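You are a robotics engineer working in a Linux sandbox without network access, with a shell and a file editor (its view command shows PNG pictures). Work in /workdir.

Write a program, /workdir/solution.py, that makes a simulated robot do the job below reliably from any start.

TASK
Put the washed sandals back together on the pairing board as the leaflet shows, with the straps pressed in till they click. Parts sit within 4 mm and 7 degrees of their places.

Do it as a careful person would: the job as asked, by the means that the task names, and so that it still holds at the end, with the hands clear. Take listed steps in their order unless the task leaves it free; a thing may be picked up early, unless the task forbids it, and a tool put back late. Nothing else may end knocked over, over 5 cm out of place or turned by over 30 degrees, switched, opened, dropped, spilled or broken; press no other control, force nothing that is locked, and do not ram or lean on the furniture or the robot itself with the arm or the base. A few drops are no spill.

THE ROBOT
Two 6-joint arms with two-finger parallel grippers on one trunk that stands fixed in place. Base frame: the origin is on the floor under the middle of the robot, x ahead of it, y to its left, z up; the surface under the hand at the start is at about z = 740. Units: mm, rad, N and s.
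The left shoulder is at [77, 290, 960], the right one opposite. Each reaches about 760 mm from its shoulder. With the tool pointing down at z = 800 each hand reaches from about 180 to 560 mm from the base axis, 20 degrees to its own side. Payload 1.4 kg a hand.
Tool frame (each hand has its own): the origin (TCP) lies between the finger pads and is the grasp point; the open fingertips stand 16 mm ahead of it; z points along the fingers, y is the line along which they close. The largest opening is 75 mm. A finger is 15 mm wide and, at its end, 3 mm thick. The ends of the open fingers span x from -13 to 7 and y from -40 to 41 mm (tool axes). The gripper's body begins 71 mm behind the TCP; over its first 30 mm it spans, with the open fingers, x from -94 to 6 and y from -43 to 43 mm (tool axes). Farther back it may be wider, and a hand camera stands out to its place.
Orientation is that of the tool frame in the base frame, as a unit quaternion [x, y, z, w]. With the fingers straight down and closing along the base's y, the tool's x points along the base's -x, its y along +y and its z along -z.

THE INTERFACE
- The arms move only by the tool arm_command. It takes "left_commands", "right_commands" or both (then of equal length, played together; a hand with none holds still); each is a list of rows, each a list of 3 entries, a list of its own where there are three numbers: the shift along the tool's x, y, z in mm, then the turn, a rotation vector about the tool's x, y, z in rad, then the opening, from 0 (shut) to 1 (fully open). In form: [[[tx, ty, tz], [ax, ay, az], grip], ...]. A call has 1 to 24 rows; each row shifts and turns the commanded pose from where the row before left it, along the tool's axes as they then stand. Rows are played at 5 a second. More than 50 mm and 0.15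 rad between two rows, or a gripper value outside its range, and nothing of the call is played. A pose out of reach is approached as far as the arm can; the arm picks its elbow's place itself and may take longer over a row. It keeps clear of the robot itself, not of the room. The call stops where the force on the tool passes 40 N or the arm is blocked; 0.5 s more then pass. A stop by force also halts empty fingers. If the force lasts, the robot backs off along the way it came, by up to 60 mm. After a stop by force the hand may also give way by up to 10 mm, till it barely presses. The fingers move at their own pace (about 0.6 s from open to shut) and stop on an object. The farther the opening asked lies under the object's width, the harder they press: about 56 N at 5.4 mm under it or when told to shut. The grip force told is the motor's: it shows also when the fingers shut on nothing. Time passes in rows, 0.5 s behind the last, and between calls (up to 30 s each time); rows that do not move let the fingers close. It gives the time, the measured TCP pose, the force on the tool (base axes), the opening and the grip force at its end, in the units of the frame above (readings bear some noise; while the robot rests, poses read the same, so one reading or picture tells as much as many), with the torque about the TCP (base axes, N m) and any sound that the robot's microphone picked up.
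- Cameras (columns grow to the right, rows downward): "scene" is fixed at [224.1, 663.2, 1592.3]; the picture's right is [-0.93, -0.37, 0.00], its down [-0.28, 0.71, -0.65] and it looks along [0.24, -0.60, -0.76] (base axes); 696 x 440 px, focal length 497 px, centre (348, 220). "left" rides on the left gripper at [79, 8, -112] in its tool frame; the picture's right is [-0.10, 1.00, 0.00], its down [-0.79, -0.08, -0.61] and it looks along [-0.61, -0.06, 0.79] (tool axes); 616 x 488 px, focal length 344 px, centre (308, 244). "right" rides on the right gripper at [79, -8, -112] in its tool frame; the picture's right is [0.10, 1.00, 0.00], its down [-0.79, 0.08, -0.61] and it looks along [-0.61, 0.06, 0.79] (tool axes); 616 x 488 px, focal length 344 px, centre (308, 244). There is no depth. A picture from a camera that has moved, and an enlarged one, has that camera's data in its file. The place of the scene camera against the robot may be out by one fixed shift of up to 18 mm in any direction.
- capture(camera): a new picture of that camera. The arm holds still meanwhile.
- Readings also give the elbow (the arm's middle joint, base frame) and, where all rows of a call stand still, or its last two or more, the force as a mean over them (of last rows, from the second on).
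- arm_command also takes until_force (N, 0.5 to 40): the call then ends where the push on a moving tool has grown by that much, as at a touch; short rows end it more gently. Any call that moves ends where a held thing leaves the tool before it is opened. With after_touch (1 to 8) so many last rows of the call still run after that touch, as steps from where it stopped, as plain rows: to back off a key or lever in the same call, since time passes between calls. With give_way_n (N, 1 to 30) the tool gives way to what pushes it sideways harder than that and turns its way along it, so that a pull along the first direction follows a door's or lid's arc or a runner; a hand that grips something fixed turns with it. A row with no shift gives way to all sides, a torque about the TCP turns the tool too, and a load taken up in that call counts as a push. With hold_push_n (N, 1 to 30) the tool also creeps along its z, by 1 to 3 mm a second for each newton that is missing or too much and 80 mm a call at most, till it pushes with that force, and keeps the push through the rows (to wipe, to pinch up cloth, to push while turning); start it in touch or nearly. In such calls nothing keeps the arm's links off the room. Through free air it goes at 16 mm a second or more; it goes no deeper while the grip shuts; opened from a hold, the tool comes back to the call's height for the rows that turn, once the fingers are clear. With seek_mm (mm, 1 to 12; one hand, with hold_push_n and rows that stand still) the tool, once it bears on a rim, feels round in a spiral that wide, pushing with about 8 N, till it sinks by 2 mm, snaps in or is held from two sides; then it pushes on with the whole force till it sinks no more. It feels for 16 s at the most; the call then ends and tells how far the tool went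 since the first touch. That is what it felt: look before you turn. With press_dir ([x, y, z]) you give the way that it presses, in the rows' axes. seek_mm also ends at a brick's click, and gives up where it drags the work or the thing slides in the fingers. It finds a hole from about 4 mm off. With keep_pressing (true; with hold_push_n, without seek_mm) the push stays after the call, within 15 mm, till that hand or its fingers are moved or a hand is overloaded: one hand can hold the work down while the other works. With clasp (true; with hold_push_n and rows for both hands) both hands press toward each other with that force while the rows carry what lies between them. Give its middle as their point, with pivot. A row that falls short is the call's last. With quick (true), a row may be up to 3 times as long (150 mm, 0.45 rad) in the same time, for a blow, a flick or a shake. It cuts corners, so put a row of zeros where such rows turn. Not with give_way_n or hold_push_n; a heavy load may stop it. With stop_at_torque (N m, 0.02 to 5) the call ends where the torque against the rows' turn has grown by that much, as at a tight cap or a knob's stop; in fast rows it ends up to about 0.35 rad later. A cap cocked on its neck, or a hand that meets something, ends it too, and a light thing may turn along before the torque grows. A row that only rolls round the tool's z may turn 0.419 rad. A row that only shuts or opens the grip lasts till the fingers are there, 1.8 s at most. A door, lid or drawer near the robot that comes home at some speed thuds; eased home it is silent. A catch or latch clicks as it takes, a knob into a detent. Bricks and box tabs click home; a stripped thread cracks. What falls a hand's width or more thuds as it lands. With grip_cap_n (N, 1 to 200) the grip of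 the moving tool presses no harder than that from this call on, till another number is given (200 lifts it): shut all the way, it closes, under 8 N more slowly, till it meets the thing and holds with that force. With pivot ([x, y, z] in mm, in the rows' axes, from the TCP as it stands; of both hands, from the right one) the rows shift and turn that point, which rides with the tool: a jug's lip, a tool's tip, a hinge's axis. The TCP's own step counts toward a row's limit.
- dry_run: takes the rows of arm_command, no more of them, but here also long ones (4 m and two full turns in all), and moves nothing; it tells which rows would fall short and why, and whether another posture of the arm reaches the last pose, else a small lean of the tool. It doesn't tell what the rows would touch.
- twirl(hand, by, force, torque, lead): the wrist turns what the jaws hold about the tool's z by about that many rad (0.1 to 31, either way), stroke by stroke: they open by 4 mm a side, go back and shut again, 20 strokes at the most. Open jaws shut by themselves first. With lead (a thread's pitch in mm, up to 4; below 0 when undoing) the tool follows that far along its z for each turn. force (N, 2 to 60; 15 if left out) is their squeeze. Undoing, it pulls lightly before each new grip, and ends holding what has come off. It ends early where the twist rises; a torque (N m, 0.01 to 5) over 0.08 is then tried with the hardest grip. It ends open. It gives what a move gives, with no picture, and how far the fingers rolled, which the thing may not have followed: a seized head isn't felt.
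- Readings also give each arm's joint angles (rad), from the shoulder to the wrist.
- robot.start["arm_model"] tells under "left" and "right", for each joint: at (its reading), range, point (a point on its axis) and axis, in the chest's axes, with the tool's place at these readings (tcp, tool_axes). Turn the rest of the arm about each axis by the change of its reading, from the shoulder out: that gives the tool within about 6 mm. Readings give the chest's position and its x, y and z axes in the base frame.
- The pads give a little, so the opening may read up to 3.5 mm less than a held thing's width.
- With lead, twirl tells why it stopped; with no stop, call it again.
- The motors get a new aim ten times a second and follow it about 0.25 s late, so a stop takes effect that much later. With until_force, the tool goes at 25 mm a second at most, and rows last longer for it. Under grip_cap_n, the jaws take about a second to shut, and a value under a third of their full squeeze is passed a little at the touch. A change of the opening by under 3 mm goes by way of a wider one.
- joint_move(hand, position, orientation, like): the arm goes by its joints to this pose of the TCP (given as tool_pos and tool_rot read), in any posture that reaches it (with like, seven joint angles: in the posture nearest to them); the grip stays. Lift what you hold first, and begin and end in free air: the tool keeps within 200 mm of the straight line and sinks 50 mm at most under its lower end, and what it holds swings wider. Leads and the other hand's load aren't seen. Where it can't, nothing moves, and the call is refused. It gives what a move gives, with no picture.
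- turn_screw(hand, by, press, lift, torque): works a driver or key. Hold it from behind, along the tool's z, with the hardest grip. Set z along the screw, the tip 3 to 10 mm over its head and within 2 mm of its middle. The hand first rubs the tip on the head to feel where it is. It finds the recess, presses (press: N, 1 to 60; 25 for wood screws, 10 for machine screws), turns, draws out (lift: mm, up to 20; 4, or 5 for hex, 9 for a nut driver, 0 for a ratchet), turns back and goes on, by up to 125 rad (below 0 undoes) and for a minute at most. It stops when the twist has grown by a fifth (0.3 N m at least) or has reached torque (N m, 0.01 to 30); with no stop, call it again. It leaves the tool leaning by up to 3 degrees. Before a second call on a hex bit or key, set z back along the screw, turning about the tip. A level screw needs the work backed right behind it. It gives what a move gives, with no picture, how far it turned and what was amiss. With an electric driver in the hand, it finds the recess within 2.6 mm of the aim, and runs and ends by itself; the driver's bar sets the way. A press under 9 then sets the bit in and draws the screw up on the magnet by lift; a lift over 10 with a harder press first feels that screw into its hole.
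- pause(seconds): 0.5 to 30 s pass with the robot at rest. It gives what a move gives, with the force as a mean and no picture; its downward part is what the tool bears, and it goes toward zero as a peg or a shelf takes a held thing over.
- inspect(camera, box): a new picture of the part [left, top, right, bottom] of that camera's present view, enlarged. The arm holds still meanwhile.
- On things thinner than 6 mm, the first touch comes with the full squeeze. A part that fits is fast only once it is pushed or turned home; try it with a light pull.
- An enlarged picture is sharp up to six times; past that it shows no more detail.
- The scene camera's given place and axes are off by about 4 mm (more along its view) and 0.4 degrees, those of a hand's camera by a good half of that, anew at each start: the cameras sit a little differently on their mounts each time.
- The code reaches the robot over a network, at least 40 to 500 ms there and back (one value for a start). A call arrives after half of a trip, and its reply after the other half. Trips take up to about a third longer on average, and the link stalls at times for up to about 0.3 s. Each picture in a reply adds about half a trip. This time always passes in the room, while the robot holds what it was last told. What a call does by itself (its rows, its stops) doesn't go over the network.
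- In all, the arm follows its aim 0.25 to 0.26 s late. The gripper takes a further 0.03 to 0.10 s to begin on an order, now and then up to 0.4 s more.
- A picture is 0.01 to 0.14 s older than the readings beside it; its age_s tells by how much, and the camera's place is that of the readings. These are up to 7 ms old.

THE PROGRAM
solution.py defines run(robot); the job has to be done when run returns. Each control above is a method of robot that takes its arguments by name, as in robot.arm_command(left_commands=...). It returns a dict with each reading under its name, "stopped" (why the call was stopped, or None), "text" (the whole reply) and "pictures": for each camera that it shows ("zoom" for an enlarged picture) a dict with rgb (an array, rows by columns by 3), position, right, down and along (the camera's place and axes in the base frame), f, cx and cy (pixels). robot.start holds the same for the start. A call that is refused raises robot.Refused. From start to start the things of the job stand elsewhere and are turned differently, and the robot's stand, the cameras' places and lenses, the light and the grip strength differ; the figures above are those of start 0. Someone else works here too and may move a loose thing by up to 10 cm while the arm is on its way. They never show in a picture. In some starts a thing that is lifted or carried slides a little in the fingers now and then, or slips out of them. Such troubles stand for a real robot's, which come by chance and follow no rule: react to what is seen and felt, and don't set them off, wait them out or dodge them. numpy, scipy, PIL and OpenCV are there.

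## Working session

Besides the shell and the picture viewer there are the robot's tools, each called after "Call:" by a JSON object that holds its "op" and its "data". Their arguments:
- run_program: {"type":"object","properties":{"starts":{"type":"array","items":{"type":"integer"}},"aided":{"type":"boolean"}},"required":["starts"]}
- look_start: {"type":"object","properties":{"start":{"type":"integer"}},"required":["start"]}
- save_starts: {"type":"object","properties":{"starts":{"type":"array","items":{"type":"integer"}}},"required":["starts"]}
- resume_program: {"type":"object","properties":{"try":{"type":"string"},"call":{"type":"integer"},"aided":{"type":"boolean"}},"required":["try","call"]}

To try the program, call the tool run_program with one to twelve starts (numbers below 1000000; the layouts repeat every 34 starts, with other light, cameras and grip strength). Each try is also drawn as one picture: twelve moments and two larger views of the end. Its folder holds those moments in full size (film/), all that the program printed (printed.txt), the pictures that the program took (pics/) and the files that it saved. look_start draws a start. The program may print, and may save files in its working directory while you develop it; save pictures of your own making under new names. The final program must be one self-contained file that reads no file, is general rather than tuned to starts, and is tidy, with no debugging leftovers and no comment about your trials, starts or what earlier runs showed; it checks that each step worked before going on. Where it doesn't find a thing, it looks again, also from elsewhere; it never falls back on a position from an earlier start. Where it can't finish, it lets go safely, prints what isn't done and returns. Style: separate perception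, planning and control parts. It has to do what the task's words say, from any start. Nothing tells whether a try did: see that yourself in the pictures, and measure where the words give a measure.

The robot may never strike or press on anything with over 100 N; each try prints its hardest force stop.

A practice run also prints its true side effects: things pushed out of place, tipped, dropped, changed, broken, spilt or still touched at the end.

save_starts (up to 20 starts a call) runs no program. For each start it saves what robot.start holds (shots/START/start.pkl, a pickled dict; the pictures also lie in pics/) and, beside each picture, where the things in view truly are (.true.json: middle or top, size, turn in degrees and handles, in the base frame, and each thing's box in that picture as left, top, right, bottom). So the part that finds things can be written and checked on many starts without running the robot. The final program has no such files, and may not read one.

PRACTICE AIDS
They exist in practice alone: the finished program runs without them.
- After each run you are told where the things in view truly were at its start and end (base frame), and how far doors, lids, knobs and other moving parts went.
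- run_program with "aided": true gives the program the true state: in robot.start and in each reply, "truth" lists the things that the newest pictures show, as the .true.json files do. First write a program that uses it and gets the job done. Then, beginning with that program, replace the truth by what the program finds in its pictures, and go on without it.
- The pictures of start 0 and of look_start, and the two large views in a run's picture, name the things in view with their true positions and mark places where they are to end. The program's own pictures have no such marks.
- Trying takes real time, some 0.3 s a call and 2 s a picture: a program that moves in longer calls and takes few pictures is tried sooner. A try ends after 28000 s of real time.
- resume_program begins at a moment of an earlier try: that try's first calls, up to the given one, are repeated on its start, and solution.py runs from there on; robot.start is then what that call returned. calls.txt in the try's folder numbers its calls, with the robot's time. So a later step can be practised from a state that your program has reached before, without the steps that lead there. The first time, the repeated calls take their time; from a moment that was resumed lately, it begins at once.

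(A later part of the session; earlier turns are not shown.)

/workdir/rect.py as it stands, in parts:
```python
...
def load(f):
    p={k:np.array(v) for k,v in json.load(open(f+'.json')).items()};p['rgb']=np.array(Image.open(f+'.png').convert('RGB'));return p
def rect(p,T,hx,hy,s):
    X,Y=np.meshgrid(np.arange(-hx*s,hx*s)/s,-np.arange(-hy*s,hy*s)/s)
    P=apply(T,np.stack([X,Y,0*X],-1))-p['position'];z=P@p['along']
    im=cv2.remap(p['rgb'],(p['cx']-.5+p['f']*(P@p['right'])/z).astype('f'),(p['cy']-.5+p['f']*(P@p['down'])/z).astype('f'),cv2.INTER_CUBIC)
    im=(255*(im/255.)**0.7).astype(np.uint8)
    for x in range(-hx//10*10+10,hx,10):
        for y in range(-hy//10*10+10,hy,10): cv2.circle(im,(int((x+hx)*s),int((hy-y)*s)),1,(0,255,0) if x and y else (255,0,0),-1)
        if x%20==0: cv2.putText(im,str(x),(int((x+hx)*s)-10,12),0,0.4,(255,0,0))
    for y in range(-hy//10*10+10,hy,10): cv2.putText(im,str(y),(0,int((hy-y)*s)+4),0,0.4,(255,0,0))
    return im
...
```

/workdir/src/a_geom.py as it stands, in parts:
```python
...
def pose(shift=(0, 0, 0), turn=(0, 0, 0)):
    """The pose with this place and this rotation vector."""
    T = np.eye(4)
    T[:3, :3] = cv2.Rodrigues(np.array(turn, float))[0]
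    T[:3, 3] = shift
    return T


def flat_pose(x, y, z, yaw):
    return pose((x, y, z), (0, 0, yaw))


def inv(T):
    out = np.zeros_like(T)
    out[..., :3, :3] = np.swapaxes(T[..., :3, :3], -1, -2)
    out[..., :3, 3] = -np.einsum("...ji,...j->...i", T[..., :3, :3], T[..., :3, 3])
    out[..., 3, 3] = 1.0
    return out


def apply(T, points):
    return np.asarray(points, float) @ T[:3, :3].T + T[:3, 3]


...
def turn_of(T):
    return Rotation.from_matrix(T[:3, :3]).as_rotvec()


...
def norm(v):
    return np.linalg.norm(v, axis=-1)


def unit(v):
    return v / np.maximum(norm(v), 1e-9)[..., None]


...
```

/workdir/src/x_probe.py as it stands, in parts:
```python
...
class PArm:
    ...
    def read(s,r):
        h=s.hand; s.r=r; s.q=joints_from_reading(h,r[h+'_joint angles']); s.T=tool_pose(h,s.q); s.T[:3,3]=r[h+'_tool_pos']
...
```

View /workdir/tmp/a.png

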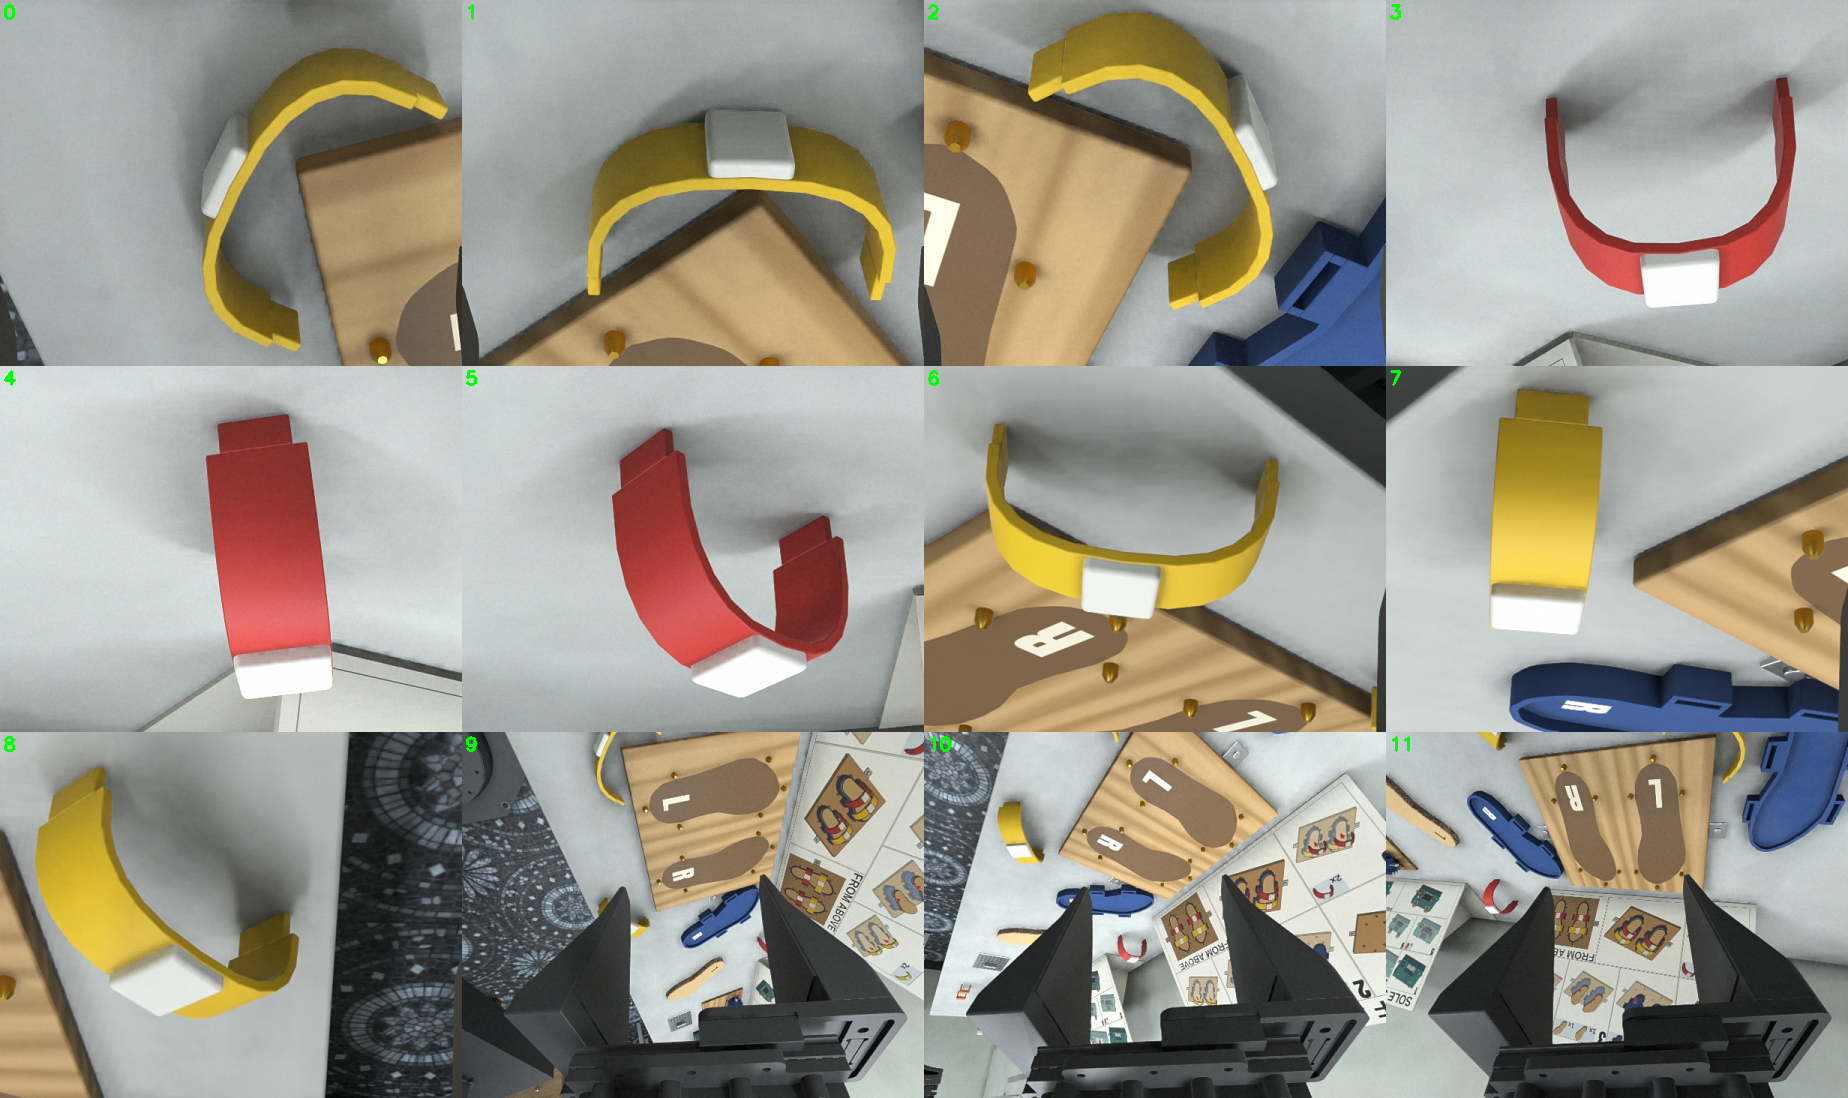

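```bash
cd /workdir
cat > src/b_shapes.py <<'E'
# ======================================================================================
# Perception: the shapes of the things. Each has its origin under its middle (the board:
# on its top), x toward the toes and y to the left. Right-hand parts are mirror images.
# ======================================================================================

NONE, BLUE, RED, YELLOW, CORK, BARK, WHITE, WOOD, PRINT, PLAIN, BLACK = range(11)

FOOT = np.array([
    (-96.4, 0.0), (-94.7, -7.8), (-91.0, -15.3), (-82.5, -21.5), (-72.0, -25.5), (-56.7, -27.0), (-26.7, -24.0),
    (-1.3, -24.5), (28.3, -34.5), (48.3, -37.0), (68.3, -37.0), (83.3, -32.0), (92.0, -23.8), (95.7, -16.3),
    (96.4, -10.0), (92.8, -1.3), (83.3, 13.2), (68.3, 26.5), (48.3, 36.5), (28.3, 38.0), (-1.8, 34.0),
    (-26.7, 30.5), (-56.7, 28.0), (-72.0, 26.4), (-82.0, 22.4), (-91.0, 16.0), (-94.7, 8.4)])
SOLE_HEIGHT, SOLE_FLOOR, RIM = 16.0, 8.0, 3.6
LUG_LENGTH, LUG_OUT, SLOT_LENGTH, SLOT_WIDTH = 27.6, 5.5, 21.2, 4.6
BED_HEIGHT, BED_INSET = 14.0, 4.7
STRAP_X = {YELLOW: 41.3, RED: -17.8}
STRAP_SPAN = {YELLOW: 42.0, RED: 36.0}
STRAP_RISE = {YELLOW: 32.0, RED: 48.0}
STRAP_TOP = {YELLOW: 48.0, RED: 64.0}
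BAND_WIDTH, BAND_THICK, TAB_WIDTH, TAB_THICK, TAB_LENGTH = 28.0, 3.0, 20.0, 3.0, 10.0
PAD_SIZE = np.array([26.0, 20.0, 5.0])
BOARD_SIZE = np.array([230.0, 250.0, 10.0])
SEAT = np.array([0.0, 58.0])
PEGS = np.array([(-102.5, 0.0), (-60.0, 33.5), (-60.0, -32.8), (70.0, 32.5), (70.0, -42.5), (102.0, -9.5)])
PEG_RADIUS, PEG_HEIGHT = 3.5, 10.0


def inset(outline, by):
    """An anticlockwise outline with each side moved inward."""
    along = unit(np.roll(outline, -1, 0) - outline)
    after = np.stack([-along[:, 1], along[:, 0]], 1)
    before = np.roll(after, 1, 0)
    return outline + by * (before + after) / (1 + np.sum(before * after, 1))[:, None]


def level(outline, z):
    return np.column_stack([outline, np.full(len(outline), float(z))])


def oblong(x, y, length, width):
    return np.array([(-1, -1), (1, -1), (1, 1), (-1, 1)]) * (length / 2, width / 2) + (x, y)


class Shape:
    """Flat four-cornered faces, each with its paint, and the edges that a picture may show."""

    def __init__(self):
        self.faces, self.paints, self.edges = [], [], []

    def face(self, corners, paint):
        self.faces.append(corners)
        self.paints.append(paint)

    def loop(self, ring):
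        self.edges += list(zip(ring, np.roll(ring, -1, 0)))

    def band(self, low, high, paint, ribs=False):
        for i in range(len(low)):
            self.face([low[i - 1], low[i], high[i], high[i - 1]], paint)
        if ribs:
            self.edges += list(zip(low, high))

    def lid(self, ring, paint):
        """Cover a ring that begins at its smallest x and turns back in x only once."""
        i, j = 0, len(ring) - 1
        while j - i > 1:
            if ring[i + 1][0] < ring[j - 1][0]:
                self.face([ring[j], ring[i], ring[i + 1], ring[i + 1]], paint)
                i += 1
            else:
                self.face([ring[j], ring[i], ring[j - 1], ring[j - 1]], paint)
                j -= 1

    def prism(self, outline, bottom, top, paint, top_paint=None, edges=True):
        low, high = level(outline, bottom), level(outline, top)
        self.band(low, high, paint, ribs=edges and len(outline) == 4)
        self.lid(high, top_paint or paint)
        if len(outline) == 4:
            self.face(low[::-1], paint)
        if edges:
            self.loop(low)
            self.loop(high)

    def finish(self, mirrored=False):
        flip = (1, -1, 1) if mirrored else (1, 1, 1)
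        self.faces = (np.array(self.faces, float) * flip)[:, ::flip[1]]
        self.edges = np.array(self.edges, float) * flip
        self.paints = np.array(self.paints)
        self.normals = unit(np.cross(self.faces[:, 2] - self.faces[:, 0], self.faces[:, 3] - self.faces[:, 1]))
        self.corners = np.unique(self.faces.reshape(-1, 3), axis=0)
        return self

    def edge_points(self, spacing):
        """Points strewn along the edges, and the edge's direction at each."""
        run = self.edges[:, 1] - self.edges[:, 0]
        counts = np.maximum(1, np.round(norm(run) / spacing).astype(int))
        which = np.repeat(np.arange(len(run)), counts)
        share = np.concatenate([(np.arange(n) + 0.5) / n for n in counts])
        return self.edges[which, 0] + share[:, None] * run[which], unit(run[which])


def sole_shape(mirrored):
    shape, inner = Shape(), inset(FOOT, RIM)
    rings = [level(FOOT, 0), level(FOOT, SOLE_HEIGHT), level(inner, SOLE_HEIGHT), level(inner, SOLE_FLOOR)]
    for low, high in zip(rings, rings[1:]):
        shape.band(low, high, BLUE)
    for ring in rings:
        shape.loop(ring)
    shape.lid(rings[-1], BLUE)
    for colour in (YELLOW, RED):
        x, span = STRAP_X[colour], STRAP_SPAN[colour]
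        for side in (1, -1):
            flank = inset(FOOT, 1.5)[side * FOOT[:, 1] > 20][::-side]
            ends = x + side * np.array([-0.5, 0.5]) * LUG_LENGTH
            roots, tip = np.interp(ends, flank[:, 0], flank[:, 1]), side * (span + LUG_OUT)
            lug = np.array([(ends[0], roots[0]), (ends[1], roots[1]), (ends[1], tip), (ends[0], tip)])
            slot = oblong(x, side * span, side * SLOT_LENGTH, side * SLOT_WIDTH)
            rings = [level(lug, 0), level(lug, SOLE_HEIGHT), level(slot, SOLE_HEIGHT), level(slot, 4)]
            for k in range(3):
                shape.band(rings[k], rings[k + 1], BLUE, ribs=k == 0)
                shape.loop(rings[k])
            shape.face(rings[3], BLUE)
    return shape.finish(mirrored)


def footbed_shape(mirrored):
    shape = Shape()
    shape.prism(inset(FOOT, BED_INSET), 0, BED_HEIGHT, BARK, CORK)
    return shape.finish(mirrored)


def strap_shape(colour):
    shape, span, rise, top = Shape(), STRAP_SPAN[colour], STRAP_RISE[colour], STRAP_TOP[colour]
    angles = np.linspace(0, np.pi, 13)
    rails = np.array([[(x * BAND_WIDTH, (span + out * BAND_THICK) * np.cos(a),
                        TAB_LENGTH + (rise + out * BAND_THICK) * np.sin(a))
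                       for x, out in oblong(0, 0, 1, 1)] for a in angles])
    for low, high in zip(rails, rails[1:]):
        shape.band(low, high, colour, ribs=True)
    for ring in rails:
        shape.edges.append((ring[2], ring[3]))
    shape.face(rails[0][::-1], colour)
    shape.face(rails[-1], colour)
    for side in (1, -1):
        shape.prism(oblong(0, side * span, TAB_WIDTH, TAB_THICK), 0, TAB_LENGTH, colour)
    shape.prism(oblong(0, 0, *PAD_SIZE[:2]), top - PAD_SIZE[2], top, WHITE)
    return shape.finish()


def board_shape():
    shape = Shape()
    shape.prism(oblong(0, 0, *BOARD_SIZE[:2]), -BOARD_SIZE[2], 0, WOOD)
    angles = np.pi + np.arange(6) * np.pi / 3
    for side in (1, -1):
        ring = level((FOOT + SEAT) * (1, side), 0.1)
        ring = ring if side > 0 else np.roll(ring[::-1], 1, 0)
        shape.lid(ring, PRINT)
        shape.loop(ring)
        for peg in (PEGS + SEAT) * (1, side):
            around = peg + (PEG_RADIUS + 1) * np.column_stack([np.cos(angles), np.sin(angles)])
            shape.prism(around, 0, PEG_HEIGHT, PLAIN, edges=False)
    return shape.finish()


E
python3 - <<'E'
import pickle,cv2,numpy as np
from PIL import Image
L=[e for e in pickle.load(open('data6.pkl','rb')) if e['kind']=='pic']
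out=[]
for i in (40,42):
    a=L[i]['pic']['rgb'][170:]; a=(255*np.clip(a/140.,0,1)**0.8).astype(np.uint8); a=cv2.resize(a,None,fx=2,fy=2,interpolation=cv2.INTER_CUBIC); out.append(a); print(L[i]['w'])
Image.fromarray(np.vstack(out)).save('tmp/a.png')
E
```

```text
75.1
28.1
```

View /workdir/tmp/a.png

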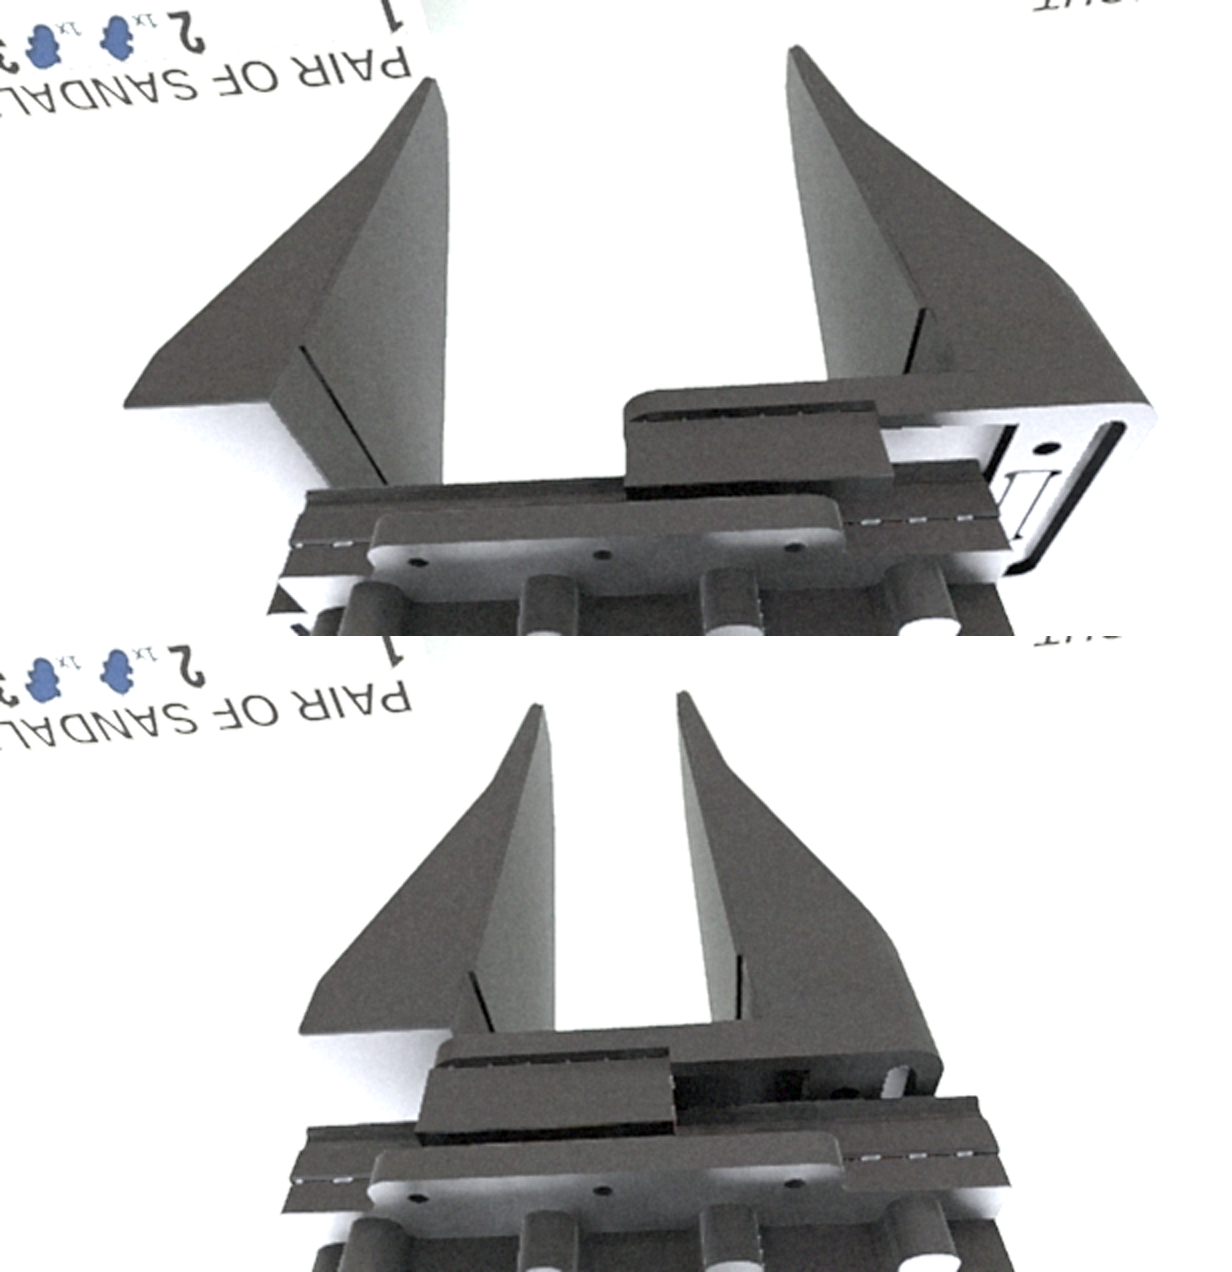

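```bash
cd /workdir; python3 - <<'E'
import numpy as np
np.set_printoptions(precision=1,suppress=True)
C=np.array([79.5,7.85,-111.7]);R=np.array([[-0.0976,0.9952,0],[-0.787,-0.0771,-0.6121],[-0.6092,-0.0597,0.7908]]).T
def ray(px,py): d=R@np.array([(px/2-308)/344,(170+py/2-244)/344,1]);return d/np.linalg.norm(d)
for n,s,a,b in [('tip',1,(797,46),(684,691)),('knee',1,(862,120),(730,768)),('sh',1,(1058,273),(891,937)),('base',1,(1155,405),(942,1055)),('ib',1,(922,308),(740,955)),('rail',1,(625,410),(437,1058)),('tip',-1,(431,78),(537,704)),('far',-1,(447,115),(549,742)),('knee',-1,(365,158),(493,780)),('sh',-1,(153,357),(318,984)),('base',-1,(124,407),(300,1033)),('ib',-1,(302,346),(471,972))]:
    A=0;B=0
    for d,o in ((ray(*a),C-[0,s*37.55,0]),(ray(b[0],b[1]-636),C-[0,s*14.05,0])):
        M=np.eye(3)-np.outer(d,d);A=A+M;B=B+M@o
    print(n,s,np.linalg.solve(A,B))
for s,p in ((-1,(435,79)),(-1,(447,115)),(-1,(449,200)),(-1,(442,480)),(-1,(400,150)),(-1,(302,346)),(1,(792,48)),(1,(787,85)),(1,(800,200)),(1,(828,378)),(1,(820,110)),(1,(922,308))):
    d=ray(*p);print(s,p,C+d*(s*37.55-C[1])/d[1])
E
```

```text
tip 1 [ 5.3  0.9 14.7]
knee 1 [  4.1   7.1 -11.5]
sh 1 [  0.5  24.7 -47.4]
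base 1 [  3.5  23.8 -68.3]
ib 1 [  4.8   2.9 -53.7]
rail 1 [  2.7 -36.1 -64.8]
tip -1 [ 3.9 -2.7 16.8]
far -1 [-6.2 -1.7 16.9]
knee -1 [  7.3  -7.1 -14.6]
sh -1 [  5.1 -26.1 -54.3]
base -1 [  5.2 -25.8 -61.9]
ib -1 [  5.1  -5.  -53.9]
-1 (435, 79) [  6.5 -37.5  11.6]
-1 (447, 115) [ -3.2 -37.5  12.2]
-1 (449, 200) [-15.9 -37.5  -1.6]
-1 (442, 480) [-46.1 -37.5 -47.2]
-1 (400, 150) [  8.7 -37.5 -15.5]
-1 (302, 346) [ 12.5 -37.5 -59.6]
1 (792, 48) [ 4.6 37.5 15.1]
1 (787, 85) [-6.1 37.5 17.5]
1 (800, 200) [-23.4  37.5  -1.5]
1 (828, 378) [-41.7  37.5 -33. ]
1 (820, 110) [ 5.8 37.5 -9.5]
1 (922, 308) [ 11.5  37.5 -58.9]
```

```bash
cd /workdir; python3 - <<'E'
s=open('src/b_shapes.py').read()
s=s.replace('''PEG_RADIUS, PEG_HEIGHT = 3.5, 10.0
''','''PEG_RADIUS, PEG_HEIGHT = 3.5, 10.0
# Sections of a finger in the tool frame: z, x from, x to, y from, y to (y counted from the jaw).
FINGER = np.array([(-69.0, -70.0, 5.0, 3.0, 26.0), (-52.0, -58.0, 5.0, 3.0, 26.0),
                   (-13.0, -29.0, 5.0, 1.0, 7.0), (16.0, -6.0, 4.5, 0.3, 2.5)])
''')
s+='''def gripper_shape(opening):
    shape = Shape()
    for side in (1, -1):
        rings = [level(oblong((x0 + x1) / 2, side * (opening + y0 + y1) / 2, x1 - x0, y1 - y0), z)
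                 for z, x0, x1, y0, y1 in FINGER]
        for k in range(3):
            shape.band(rings[k], rings[k + 1], BLACK, ribs=k > 0)
        shape.face(rings[0][::-1], BLACK)
        shape.face(rings[-1], BLACK)
        shape.loop(rings[-1])
    shape.prism(oblong(-45, 0, 100, opening + 56), -110, -62, PLAIN, edges=False)
    return shape.finish()


'''
open('src/b_shapes.py','w').write(s)
E
cat > src/c_edges.py <<'E'
# ======================================================================================
# Perception: pictures, and laying a shape's edges onto the edges in a picture.
# ======================================================================================

# For each paint: the colour that it is told by, how telling that colour is, and its brightness.
HUE = np.array([NONE, BLUE, RED, YELLOW, CORK, CORK, WHITE, CORK, CORK, PLAIN, BLACK])
TELLING = np.array([0, 4, 6, 5, 3, 3, 1, 3, 3, 0, 7])
BRIGHTNESS = np.array([1.0, 0.4, 0.5, 1.0, 1.0, 0.55, 1.2, 0.88, 0.55, 1.0, 0.2])


def ramp(value, zero, one):
    return np.clip((value - zero) / (one - zero), 0, 1)


def likeness(hue, rgb):
    """From 0 to 1, how well colours (the table being about 1, 1, 1) go with this hue."""
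    logs = np.log(rgb + 0.02)
    red, blue = logs[..., 0] - logs[..., 1], logs[..., 2] - logs[..., 1]
    if hue == BLUE:
        return ramp(blue - red, 0.35, 0.65) * ramp(blue, 0.2, 0.35)
    if hue == RED:
        return ramp(red, 0.5, 0.8) * ramp(blue, -0.7, -0.4)
    if hue == YELLOW:
        return ramp(blue, -0.62, -0.9) * ramp(red, 0.5, 0.35)
    if hue == CORK:
        return ramp(red - blue, 0.15, 0.38) * ramp(red, 0.7, 0.5) * ramp(blue, -1.0, -0.75)
    grey = ramp(np.hypot(red, blue), 0.45, 0.25)
    if hue == WHITE:
        return grey * ramp(rgb[..., 1], 0.3, 0.5)
    if hue == BLACK:
        return grey * ramp(rgb[..., 1], 0.62, 0.45)
    return np.ones(rgb.shape[:-1], np.float32)


class Picture:
    """A picture with its colours balanced on the grey table. Poses here are in its camera's frame."""

    def __init__(self, shot, grey=None):
        rgb = np.asarray(shot["rgb"], np.float32)
        self.grey = self.table_grey(rgb) if grey is None else grey
        self.rgb = cv2.GaussianBlur(rgb, (0, 0), 0.6) / self.grey
        self.f, self.centre = float(shot["f"]), np.array([shot["cx"], shot["cy"]]) - 0.5
        self.size = np.array(rgb.shape[1::-1])
        self.read_pose = pose(shot["position"])
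        axes = np.column_stack([shot["right"], shot["down"], shot["along"]])
        self.read_pose[:3, :3] = Rotation.from_matrix(axes).as_matrix()

    @staticmethod
    def table_grey(rgb):
        pixels = cv2.resize(rgb, None, fx=0.2, fy=0.2, interpolation=cv2.INTER_AREA).reshape(-1, 3) + 1
        grey = np.ones(3, np.float32)
        for spread in (1.5, 1.2):
            ratio = (pixels / grey).max(1) / (pixels / grey).min(1)
            pale = pixels[ratio <= max(spread, np.percentile(ratio, 5))]
            grey = np.median(pale[pale[:, 1] >= 0.6 * np.percentile(pale[:, 1], 95)], axis=0)
        return grey.astype(np.float32)

    def pixels(self, points):
        return self.centre + self.f * points[..., :2] / np.maximum(points[..., 2:], 1.0)

    def rays(self, pixels):
        flat = (np.asarray(pixels, float) - self.centre) / self.f
        return np.concatenate([flat, np.ones(flat.shape[:-1] + (1,))], -1)

    def holds(self, pixels, margin=0):
        return np.all((pixels >= margin) & (pixels <= self.size - 1 - margin), -1)

    def colours(self, pixels):
        pixels = pixels.astype(np.float32)
        return cv2.remap(self.rgb, pixels[..., 0], pixels[..., 1], cv2.INTER_LINEAR, borderMode=cv2.BORDER_REPLICATE)


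def cast(rays, bodies):
    """What each ray meets first among (shape, pose) pairs: depth, paint, upwardness and which body."""
    depth, paint = np.full(len(rays), 1e6), np.full(len(rays), NONE)
    upward, which = np.ones(len(rays)), np.full(len(rays), -1)
    for index, (shape, T) in enumerate(bodies):
        faces, normals = apply(T, shape.faces), shape.normals @ T[:3, :3].T
        offsets = np.sum(normals * faces[:, 0], 1)
        front = np.flatnonzero((offsets < 0) & (faces[..., 2].max(1) > 1))
        near = np.arange(len(rays))
        if faces[..., 2].min() > 1:
            flat = (faces[..., :2] / faces[..., 2:]).reshape(-1, 2)
            near = np.flatnonzero(np.all((rays[:, :2] >= flat.min(0)) & (rays[:, :2] <= flat.max(0)), 1))
        if not len(front) or not len(near):
            continue
        walls = np.cross(faces[front], np.roll(faces[front], -1, 1))
        inside = rays[near] @ walls[:, 0].T <= 0
        for k in (1, 2, 3):
            inside &= rays[near] @ walls[:, k].T <= 0
        ray, face = np.nonzero(inside)
        ray, face = near[ray], front[face]
        reach = offsets[face] / np.minimum(np.sum(rays[ray] * normals[face], 1), -1e-9)
        order = np.argsort(-reach)
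        order = order[reach[order] < depth[ray[order]]]
        ray, face = ray[order], face[order]
        depth[ray], paint[ray], upward[ray], which[ray] = reach[order], shape.paints[face], shape.normals[face, 2], index
    return depth, paint, upward, which


class Outline:
    """The points on a group of shapes where the picture should show an edge, and what lies on either side."""

    def __init__(self, picture, group, T, others, spacing=7.0):
        step = np.clip(spacing * norm(T[:3, 3]) / picture.f, 1.5, 10.0)
        strewn = [(G,) + shape.edge_points(step) for shape, G in group]
        points = np.vstack([apply(G, p) for G, p, _ in strewn])
        runs = np.vstack([d @ G[:3, :3].T for G, _, d in strewn])
        seen = apply(T, points)
        pixels = picture.pixels(seen)
        along = picture.pixels(apply(T, points + runs)) - pixels
        keep = np.flatnonzero(picture.holds(pixels, 4) & (seen[:, 2] > 20) & (norm(along) > 0.2 * picture.f / norm(seen)))
        bodies = [(shape, T @ G) for shape, G in group] + others
        keep = keep[cast(picture.rays(pixels[keep]), bodies)[0] > seen[keep, 2] - 0.5]
        points, pixels, along, depth = points[keep], pixels[keep], unit(along[keep]), seen[keep, 2]
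        across = np.column_stack([-along[:, 1], along[:, 0]])
        probes = pixels + np.array([-3.0, -0.6, 0.6, 3.0])[:, None, None] * across
        depths, paints, upward, which = (v.reshape(4, -1) for v in cast(picture.rays(probes.reshape(-1, 2)), bodies))
        shade = np.log(BRIGHTNESS[paints] * (0.65 + 0.35 * np.maximum(upward, 0)))
        shade -= 0.2 * ((depths > depth + 4) & (paints == BLUE))
        hues = HUE[paints]
        step_up, wide_step = shade[2] - shade[1], shade[3] - shade[0]
        clean = (hues[0] == hues[1]) & (hues[2] == hues[3]) & np.all(paints != PLAIN, 0)
        clean &= ~np.any((which >= len(group)) & (depths < depth - 1), 0)
        crease = (np.abs(step_up) > 0.18) & (step_up * wide_step > 0.03) & (hues[1] != BLACK) & (hues[1] != WHITE)
        border = TELLING[paints[1:3]].max(0) > 1
        keep = clean & np.where(hues[1] == hues[2], crease, border)
        self.points, self.pixels, self.along, self.across = points[keep], pixels[keep], along[keep], across[keep]
        self.paints, self.step_up = paints[1:3, keep].T, np.sign(step_up[keep])
        self.border = HUE[self.paints[:, 0]] != HUE[self.paints[:, 1]]
        self.weight = np.where(self.border, 1.0, 0.6) * np.where(np.any(self.paints == BARK, 1), 0.3, 1.0)

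    def find_edges(self, picture, reach):
        """For each point, the offsets across the edge where the picture has a fitting step, and their worth."""
        offsets = np.arange(-reach - 4, reach + 5.0)
        lines = self.pixels[:, None] + offsets[:, None] * self.across[:, None]
        rgb = np.mean([picture.colours(lines + k * self.along[:, None]) for k in (-2, -1, 0, 1, 2)], 0)
        before, after = (rgb[:, :-6] + rgb[:, 1:-5]) / 2, (rgb[:, 5:-1] + rgb[:, 6:]) / 2
        change = rgb[:, 4:-2] - rgb[:, 2:-4]
        steep, worth = np.zeros(change.shape[:2]), np.zeros(change.shape[:2])
        hues = HUE[self.paints]
        for first, second in np.unique(hues, axis=0):
            rows = (hues[:, 0] == first) & (hues[:, 1] == second)
            a, b = before[rows], after[rows]
            if first == second:
                steep[rows] = np.maximum(change[rows].sum(-1) * self.step_up[rows, None], 0) / 1.7
                worth[rows] = np.maximum(likeness(first, a), likeness(first, b)) * (0.3 + 0.7 * likeness(first, (a + b) / 2))
                continue
            if TELLING[second] > TELLING[first]:
                first, second, a, b = second, first, b, a
            steep[rows] = norm(change[rows])
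            worth[rows] = np.maximum(likeness(first, a) - likeness(first, b), 0) * (0.4 + 0.6 * likeness(second, b))
        worth *= ramp(steep / (norm(before + after) / 2 + 0.1), 0.02, 0.12) * picture.holds(lines[:, 3:-3], 2)
        left, middle, right = steep[:, :-2], steep[:, 1:-1], steep[:, 2:]
        worth = worth[:, 1:-1] * ((middle >= left) & (middle > right))
        worth *= middle / (ndimage.maximum_filter1d(middle, 7, axis=1) + 1e-9)
        places = offsets[4:-4] + 0.5 * (right - left) / np.maximum(2 * middle - left - right, 1e-6)
        best = np.argsort(-worth, 1)[:, :4]
        return np.take_along_axis(places, best, 1).clip(-reach - 1, reach + 1), np.take_along_axis(worth, best, 1)

    def slopes(self, picture, T):
        """How far each point has moved across its edge at pose T, and how that changes with the pose."""
        seen = apply(T, self.points)
        moved = np.sum((picture.pixels(seen) - self.pixels) * self.across, 1)
        grad = np.column_stack([self.across, -np.sum(self.across * seen[:, :2], 1) / seen[:, 2]])
        grad = (grad * picture.f / seen[:, 2:]) @ T[:3, :3]
        return moved, np.hstack([grad, np.cross(self.points, grad)])


def offset_of(T):
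    return np.concatenate([T[:3, 3], turn_of(T)])


class Fit:
    """The pose that lays a group of shapes onto a picture, from a guess and its covariance in the group's frame.

    `share` is the part of the expected edges that was found. `sharpness` and `pull` are the normal equations
    of the picture alone at that pose.
    """

    def __init__(self, picture, group, guess, covariance, others, reaches=(16, 6, 3), start=None):
        self.pose, self.share, self.count = guess if start is None else start, 0.0, 0
        self.sharpness, self.pull = np.zeros((6, 6)), np.zeros(6)
        prior = np.linalg.inv(covariance)
        for reach in reaches:
            outline = Outline(picture, group, self.pose, others)
            if len(outline.points) < 12:
                self.share, self.count = 0.0, 0
                return
            places, worth = outline.find_edges(picture, reach)
            weight = outline.weight * np.where(outline.border | (reach < 8) | (outline.paints[:, 0] >= CORK), 1.0, 0.2)
            weight *= min(1.0, 40.0 / weight.sum())
            for blur in np.geomspace(reach * 0.6, max(0.7, reach * 0.15), 7):
                moved, slopes = outline.slopes(picture, self.pose)
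                gaps = places - moved[:, None]
                belief = worth * np.exp(-0.5 * (gaps / blur) ** 2)
                belief /= belief.sum(1, keepdims=True) + 0.12
                found = belief.sum(1)
                scale = weight / (0.7 * blur) ** 2
                self.sharpness = slopes.T @ (slopes * (found * scale)[:, None])
                pull = slopes.T @ ((belief * gaps).sum(1) * scale)
                step = np.linalg.solve(self.sharpness + prior, pull - prior @ offset_of(inv(guess) @ self.pose))
                self.pose, self.pull = self.pose @ pose(step[:3], step[3:]), pull - self.sharpness @ step
            self.share, self.count = np.sum(weight * (found > 0.5)) / weight.sum(), int(np.sum(found > 0.5))
            self.outline, self.found, self.gaps = outline, found, (belief * gaps).sum(1) / np.maximum(found, 1e-6) + moved


E
cat > dbg.py <<'E'
import pickle,json,time,sys
from PIL import Image
np.set_printoptions(precision=2,suppress=True,linewidth=200)
def pics(f): return [e for e in pickle.load(open(f,'rb')) if e['kind']=='pic']
def load(f):
    p={k:np.array(v) for k,v in json.load(open(f+'.json')).items()};p['rgb']=np.array(Image.open(f+'.png').convert('RGB'));return p
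def draw(pic,fits,scale=1.0,text=''):
    im=np.clip(pic.rgb*175,0,255).astype(np.uint8); im=cv2.resize(im,None,fx=scale,fy=scale,interpolation=cv2.INTER_AREA)
    for f in fits:
        if not hasattr(f,'outline'): continue
        for p,w in zip(pic.pixels(apply(f.pose,f.outline.points)),f.found):
            cv2.circle(im,tuple(np.round(((p+.5)*scale-.5)*16).astype(int).tolist()),14,(0,255,0) if w>.5 else (255,0,255),-1,cv2.LINE_AA,4)
    cv2.putText(im,text,(3,14),0,0.5,(255,255,255),3);cv2.putText(im,text,(3,14),0,0.5,(0,0,0),1)
    return im
def sheet(ims,cols,out='tmp/a.png'):
    h=max(i.shape[0] for i in ims);w=max(i.shape[1] for i in ims);M=np.zeros((h*((len(ims)+cols-1)//cols),w*cols,3),np.uint8)
    for k,i in enumerate(ims): M[k//cols*h:k//cols*h+i.shape[0],k%cols*w:k%cols*w+i.shape[1]]=i
    Image.fromarray(M).save(out)
E
cat > init_fit.py <<'E'
for f in ('src/a_geom.py','src/b_shapes.py','src/c_edges.py','dbg.py'): exec(open(f).read())
rad=np.radians
mk={'soleL':lambda:sole_shape(False),'soleR':lambda:sole_shape(True),'bedL':lambda:footbed_shape(False),'bedR':lambda:footbed_shape(True),'red':lambda:strap_shape(RED),'yellow':lambda:strap_shape(YELLOW),'lying':lambda:strap_shape(YELLOW),'board':board_shape}
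W={6:{'soleL':(449,226,740,-16),'bedR':(367,426,740,88),'red':(503,405,740,-121),'yellow':(285,121,740,162),'board':(455,-5,750,0),'soleR':(401,-201,740,-168),'bedL':(451,-341,740,167)},
   7:{'red':(622,324,740,131),'yellow':(390,-161,740,38),'board':(555,-50,750,0)}}
obs=[];ims=[]
for s in (6,7):
  for i,e in enumerate(pics(f'data{s}.pkl')):
    if e['tag']=='fingers':continue
    pic=Picture(e['pic']);sh=mk[e['tag']]()
    if e['tag']=='lying': Ts=[pose((440,70,754),(0,0,rad(140)))@pose(turn=(0,np.pi/2,0))@pose((0,0,-24))]
    else: w=W[s][e['tag']];Ts=[flat_pose(*w[:3],rad(w[3]))]
    g=inv(pic.read_pose)@Ts[0];oth=[(gripper_shape(e['w']),inv(pic.read_pose)@e['T'])]
    t=time.time()
    fs=[Fit(pic,[(sh,np.eye(4))],g,np.diag([20,20,20,.08,.08,.08])**2,oth,r) for r in ((100,50,25,12,6,3),(50,25,25,12,6,3))]
    f=max(fs,key=lambda f:f.share)
    print(s,i,e['tag'],'%.2f'%f.share,f.count,offset_of(inv(g)@f.pose)*[1,1,1,57.3,57.3,57.3],round(time.time()-t,2))
    obs.append(dict(e=e,s=s,tag=e['tag'],pose=f.pose,share=f.share,oth=oth[0][1])); ims.append(draw(pic,[f],.38,'%d %.2f'%(i,f.share)))
pickle.dump(obs,open('obs.pkl','wb'));sheet(ims[::2],8)
E
python3 init_fit.py
```

```text
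6 0 soleL 0.93 445 [ 2.3  -5.42 -1.34 -0.44 -1.34  1.  ] 0.22
6 1 soleL 0.91 399 [ 2.54 -4.7   1.7  -0.3  -1.06  1.  ] 0.15
6 2 soleL 0.88 390 [ 6.   -5.65  1.83 -0.26 -1.5   0.73] 0.15
6 3 soleL 0.93 378 [ 7.33 -6.79  3.58 -0.6  -1.15  0.3 ] 0.13
6 4 soleL 0.92 413 [ 5.95 -7.02 -1.06 -1.11 -1.07  0.31] 0.15
6 5 soleL 0.93 450 [ 3.8  -2.28  0.36 -1.29 -1.43  0.83] 0.16
6 6 soleL 0.88 392 [ 0.92 -5.19 -2.31 -1.74 -0.64  0.62] 0.14
6 7 bedR 0.94 127 [-0.57 -1.65 -6.31  2.51  2.84  0.36] 0.05
6 8 bedR 0.95 150 [ 1.24 -6.59 -3.23 -1.61  1.46 -0.6 ] 0.06
6 9 bedR 0.94 149 [-0.45 -1.45 -4.66  1.38  2.71 -0.55] 0.06
6 10 bedR 0.91 138 [ 4.05 -7.    2.95  0.56 -1.34  0.98] 0.06
6 11 bedR 0.94 146 [ 2.12 -8.28 -3.96  1.04 -0.89  0.47] 0.07
6 12 bedR 0.95 121 [ 4.08 -2.84 -6.93 -2.98 -4.03  0.38] 0.06
6 13 bedR 0.96 128 [ 4.49 -3.4  -8.99 -1.17 -0.64  0.24] 0.06
6 14 red 0.50 118 [ 0.04  3.81  8.68  5.84 -3.   -0.17] 0.09
6 15 red 0.78 93 [-4.25  5.54  5.2   3.86  0.62  0.68] 0.06
6 16 red 0.52 121 [-2.81  7.68  9.02  6.2   3.57  1.07] 0.1
6 17 red 0.45 101 [-3.18  6.6   6.2   1.88  4.78 -0.2 ] 0.12
6 18 yellow 0.68 134 [ 4.98 11.81  2.05  1.98 -0.77  0.09] 0.1
6 19 yellow 0.79 138 [-2.52  9.51  7.32  6.39  0.67  0.42] 0.09
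6 20 yellow 0.55 135 [ 0.44 10.98  9.99  5.56  0.14 -1.95] 0.09
6 21 yellow 0.68 161 [-0.59  7.58  3.91  0.22  0.87  0.75] 0.08
6 22 yellow 0.52 133 [-1.35 13.68  7.93  3.21  4.74 -0.23] 0.09
6 23 yellow 0.49 114 [ 0.36  9.54  7.52 -1.69  0.3   2.68] 0.09
6 24 yellow 0.62 110 [-4.27  4.    4.4  -1.52  0.57  0.57] 0.07
6 25 board 0.99 266 [ 4.43 -4.06  6.25 -2.06 -0.3   0.08] 0.1
6 26 board 1.00 261 [ 3.43 -6.58  8.79 -1.53 -0.19 -0.29] 0.1
6 27 board 1.00 223 [ 2.59 -7.5   4.98 -1.76  0.22 -0.11] 0.08
6 28 board 0.99 198 [ 5.65 -5.31  6.58 -1.62 -0.2  -0.27] 0.08
6 29 board 1.00 206 [ 2.96 -4.44  4.1  -1.84  0.14  0.03] 0.08
6 30 board 0.98 264 [ 4.29  4.47 -5.26 -0.68  0.06 -0.92] 0.1
6 31 board 0.99 252 [ 5.99  4.75 -2.86 -0.59  0.17 -1.18] 0.1
6 32 board 0.98 219 [ 8.02  4.71 -0.81 -0.1  -0.73 -1.23] 0.09
6 33 board 0.99 197 [ 4.41  7.14 -4.81 -0.63  0.19 -1.13] 0.08
6 34 board 1.00 206 [ 5.1   4.63 -2.73 -0.47 -0.85 -0.88] 0.08
6 35 soleR 0.87 429 [ 0.37  1.58 -4.96  0.25 -0.47 -0.63] 0.15
6 36 soleR 0.92 339 [ 4.58  2.6  -4.39  1.16 -0.89 -0.09] 0.13
6 37 soleR 0.90 440 [-0.59  4.78 -4.48  1.41 -0.72 -0.12] 0.16
6 38 bedL 0.97 167 [ 1.09  4.27 -8.47 -2.6  -0.74 -1.24] 0.07
6 39 bedL 0.96 167 [ 0.84  4.44 -7.09  4.71  0.2  -0.75] 0.08
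7 0 lying 0.34 79 [-1.    3.39  0.48 -0.48  0.88  0.91] 0.11
7 1 lying 0.29 85 [-0.28  1.32  4.23 -0.91 -5.46  1.67] 0.11
7 2 lying 0.30 71 [-6.54 10.44  4.07  1.26 -5.78  3.04] 0.1
7 3 red 0.42 113 [-1.31 -0.91  8.95  1.08  8.83  0.56] 0.11
7 4 red 0.80 112 [-1.04  0.52  1.92 -5.7   0.92  1.06] 0.07
7 5 red 0.42 96 [-1.92 -3.15 -2.09  0.55 -1.68  1.23] 0.1
7 6 yellow 0.39 101 [-3.86  1.13 -4.28  3.7  -4.98 -2.05] 0.1
7 7 yellow 0.88 103 [-11.38  -1.21  -4.99   4.25   1.14  -1.8 ] 0.06
7 8 yellow 0.34 90 [-4.08 -0.59  0.44  7.76  1.78  2.98] 0.1
7 9 board 0.99 195 [ 2.13 -1.18  2.84 -1.39  1.34  0.4 ] 0.08
7 10 board 1.00 203 [-0.91 -2.17  4.04 -1.29  1.31  0.78] 0.08
7 11 board 0.98 257 [-0.82 -4.07  3.93 -1.53  0.96  0.67] 0.09
7 12 board 0.96 210 [-2.37 -6.66  4.9  -1.52  0.88  0.36] 0.08
7 13 board 0.96 197 [-2.23 -7.29  3.53 -1.6   0.97  0.27] 0.08
7 14 board 0.96 217 [ 1.97 -0.74  5.11 -1.44  1.09  0.38] 0.09
7 15 board 0.99 176 [ 2.73 -6.49 -8.75  0.7   2.34 -1.82] 0.08
7 16 board 0.96 187 [-1.99 -6.05 -8.52  0.74  2.32 -2.03] 0.08
7 17 board 0.98 236 [-5.4  -4.07 -5.97  0.64  2.85 -2.06] 0.09
7 18 board 0.99 217 [ -3.72 -11.66  -8.21   0.63   1.81  -2.19] 0.09
7 19 board 0.99 213 [-4.3  -2.29 -9.05  1.31  2.61 -1.71] 0.08
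7 20 board 0.99 205 [ -6.07   0.6  -10.14   1.33   2.58  -1.33] 0.08
7 21 board 0.96 204 [ 1.69 -4.71 -5.01  0.6   2.66 -1.93] 0.09
```

```bash
cd /workdir; python3 - <<'E'
from rect import *
L=[e for e in pickle.load(open('data7.pkl','rb')) if e['kind']=='pic']
M=np.eye(4);M[:3,:3]=[[0,0,1],[1,0,0],[0,1,0]]
T=pose((440,70,754),(0,0,np.radians(140)))@pose(turn=(0,np.pi/2,0))@pose((-14,0,0))@M
a=rect(L[1]['pic'],T,55,42,8)
T=flat_pose(622,324,772,np.radians(131))@pose((14,0,0))@M
b=rect(L[3]['pic'],T,55,42,8)
Image.fromarray(np.hstack([a,b])).save('tmp/a.png')
E
```

```text
(no output)
```

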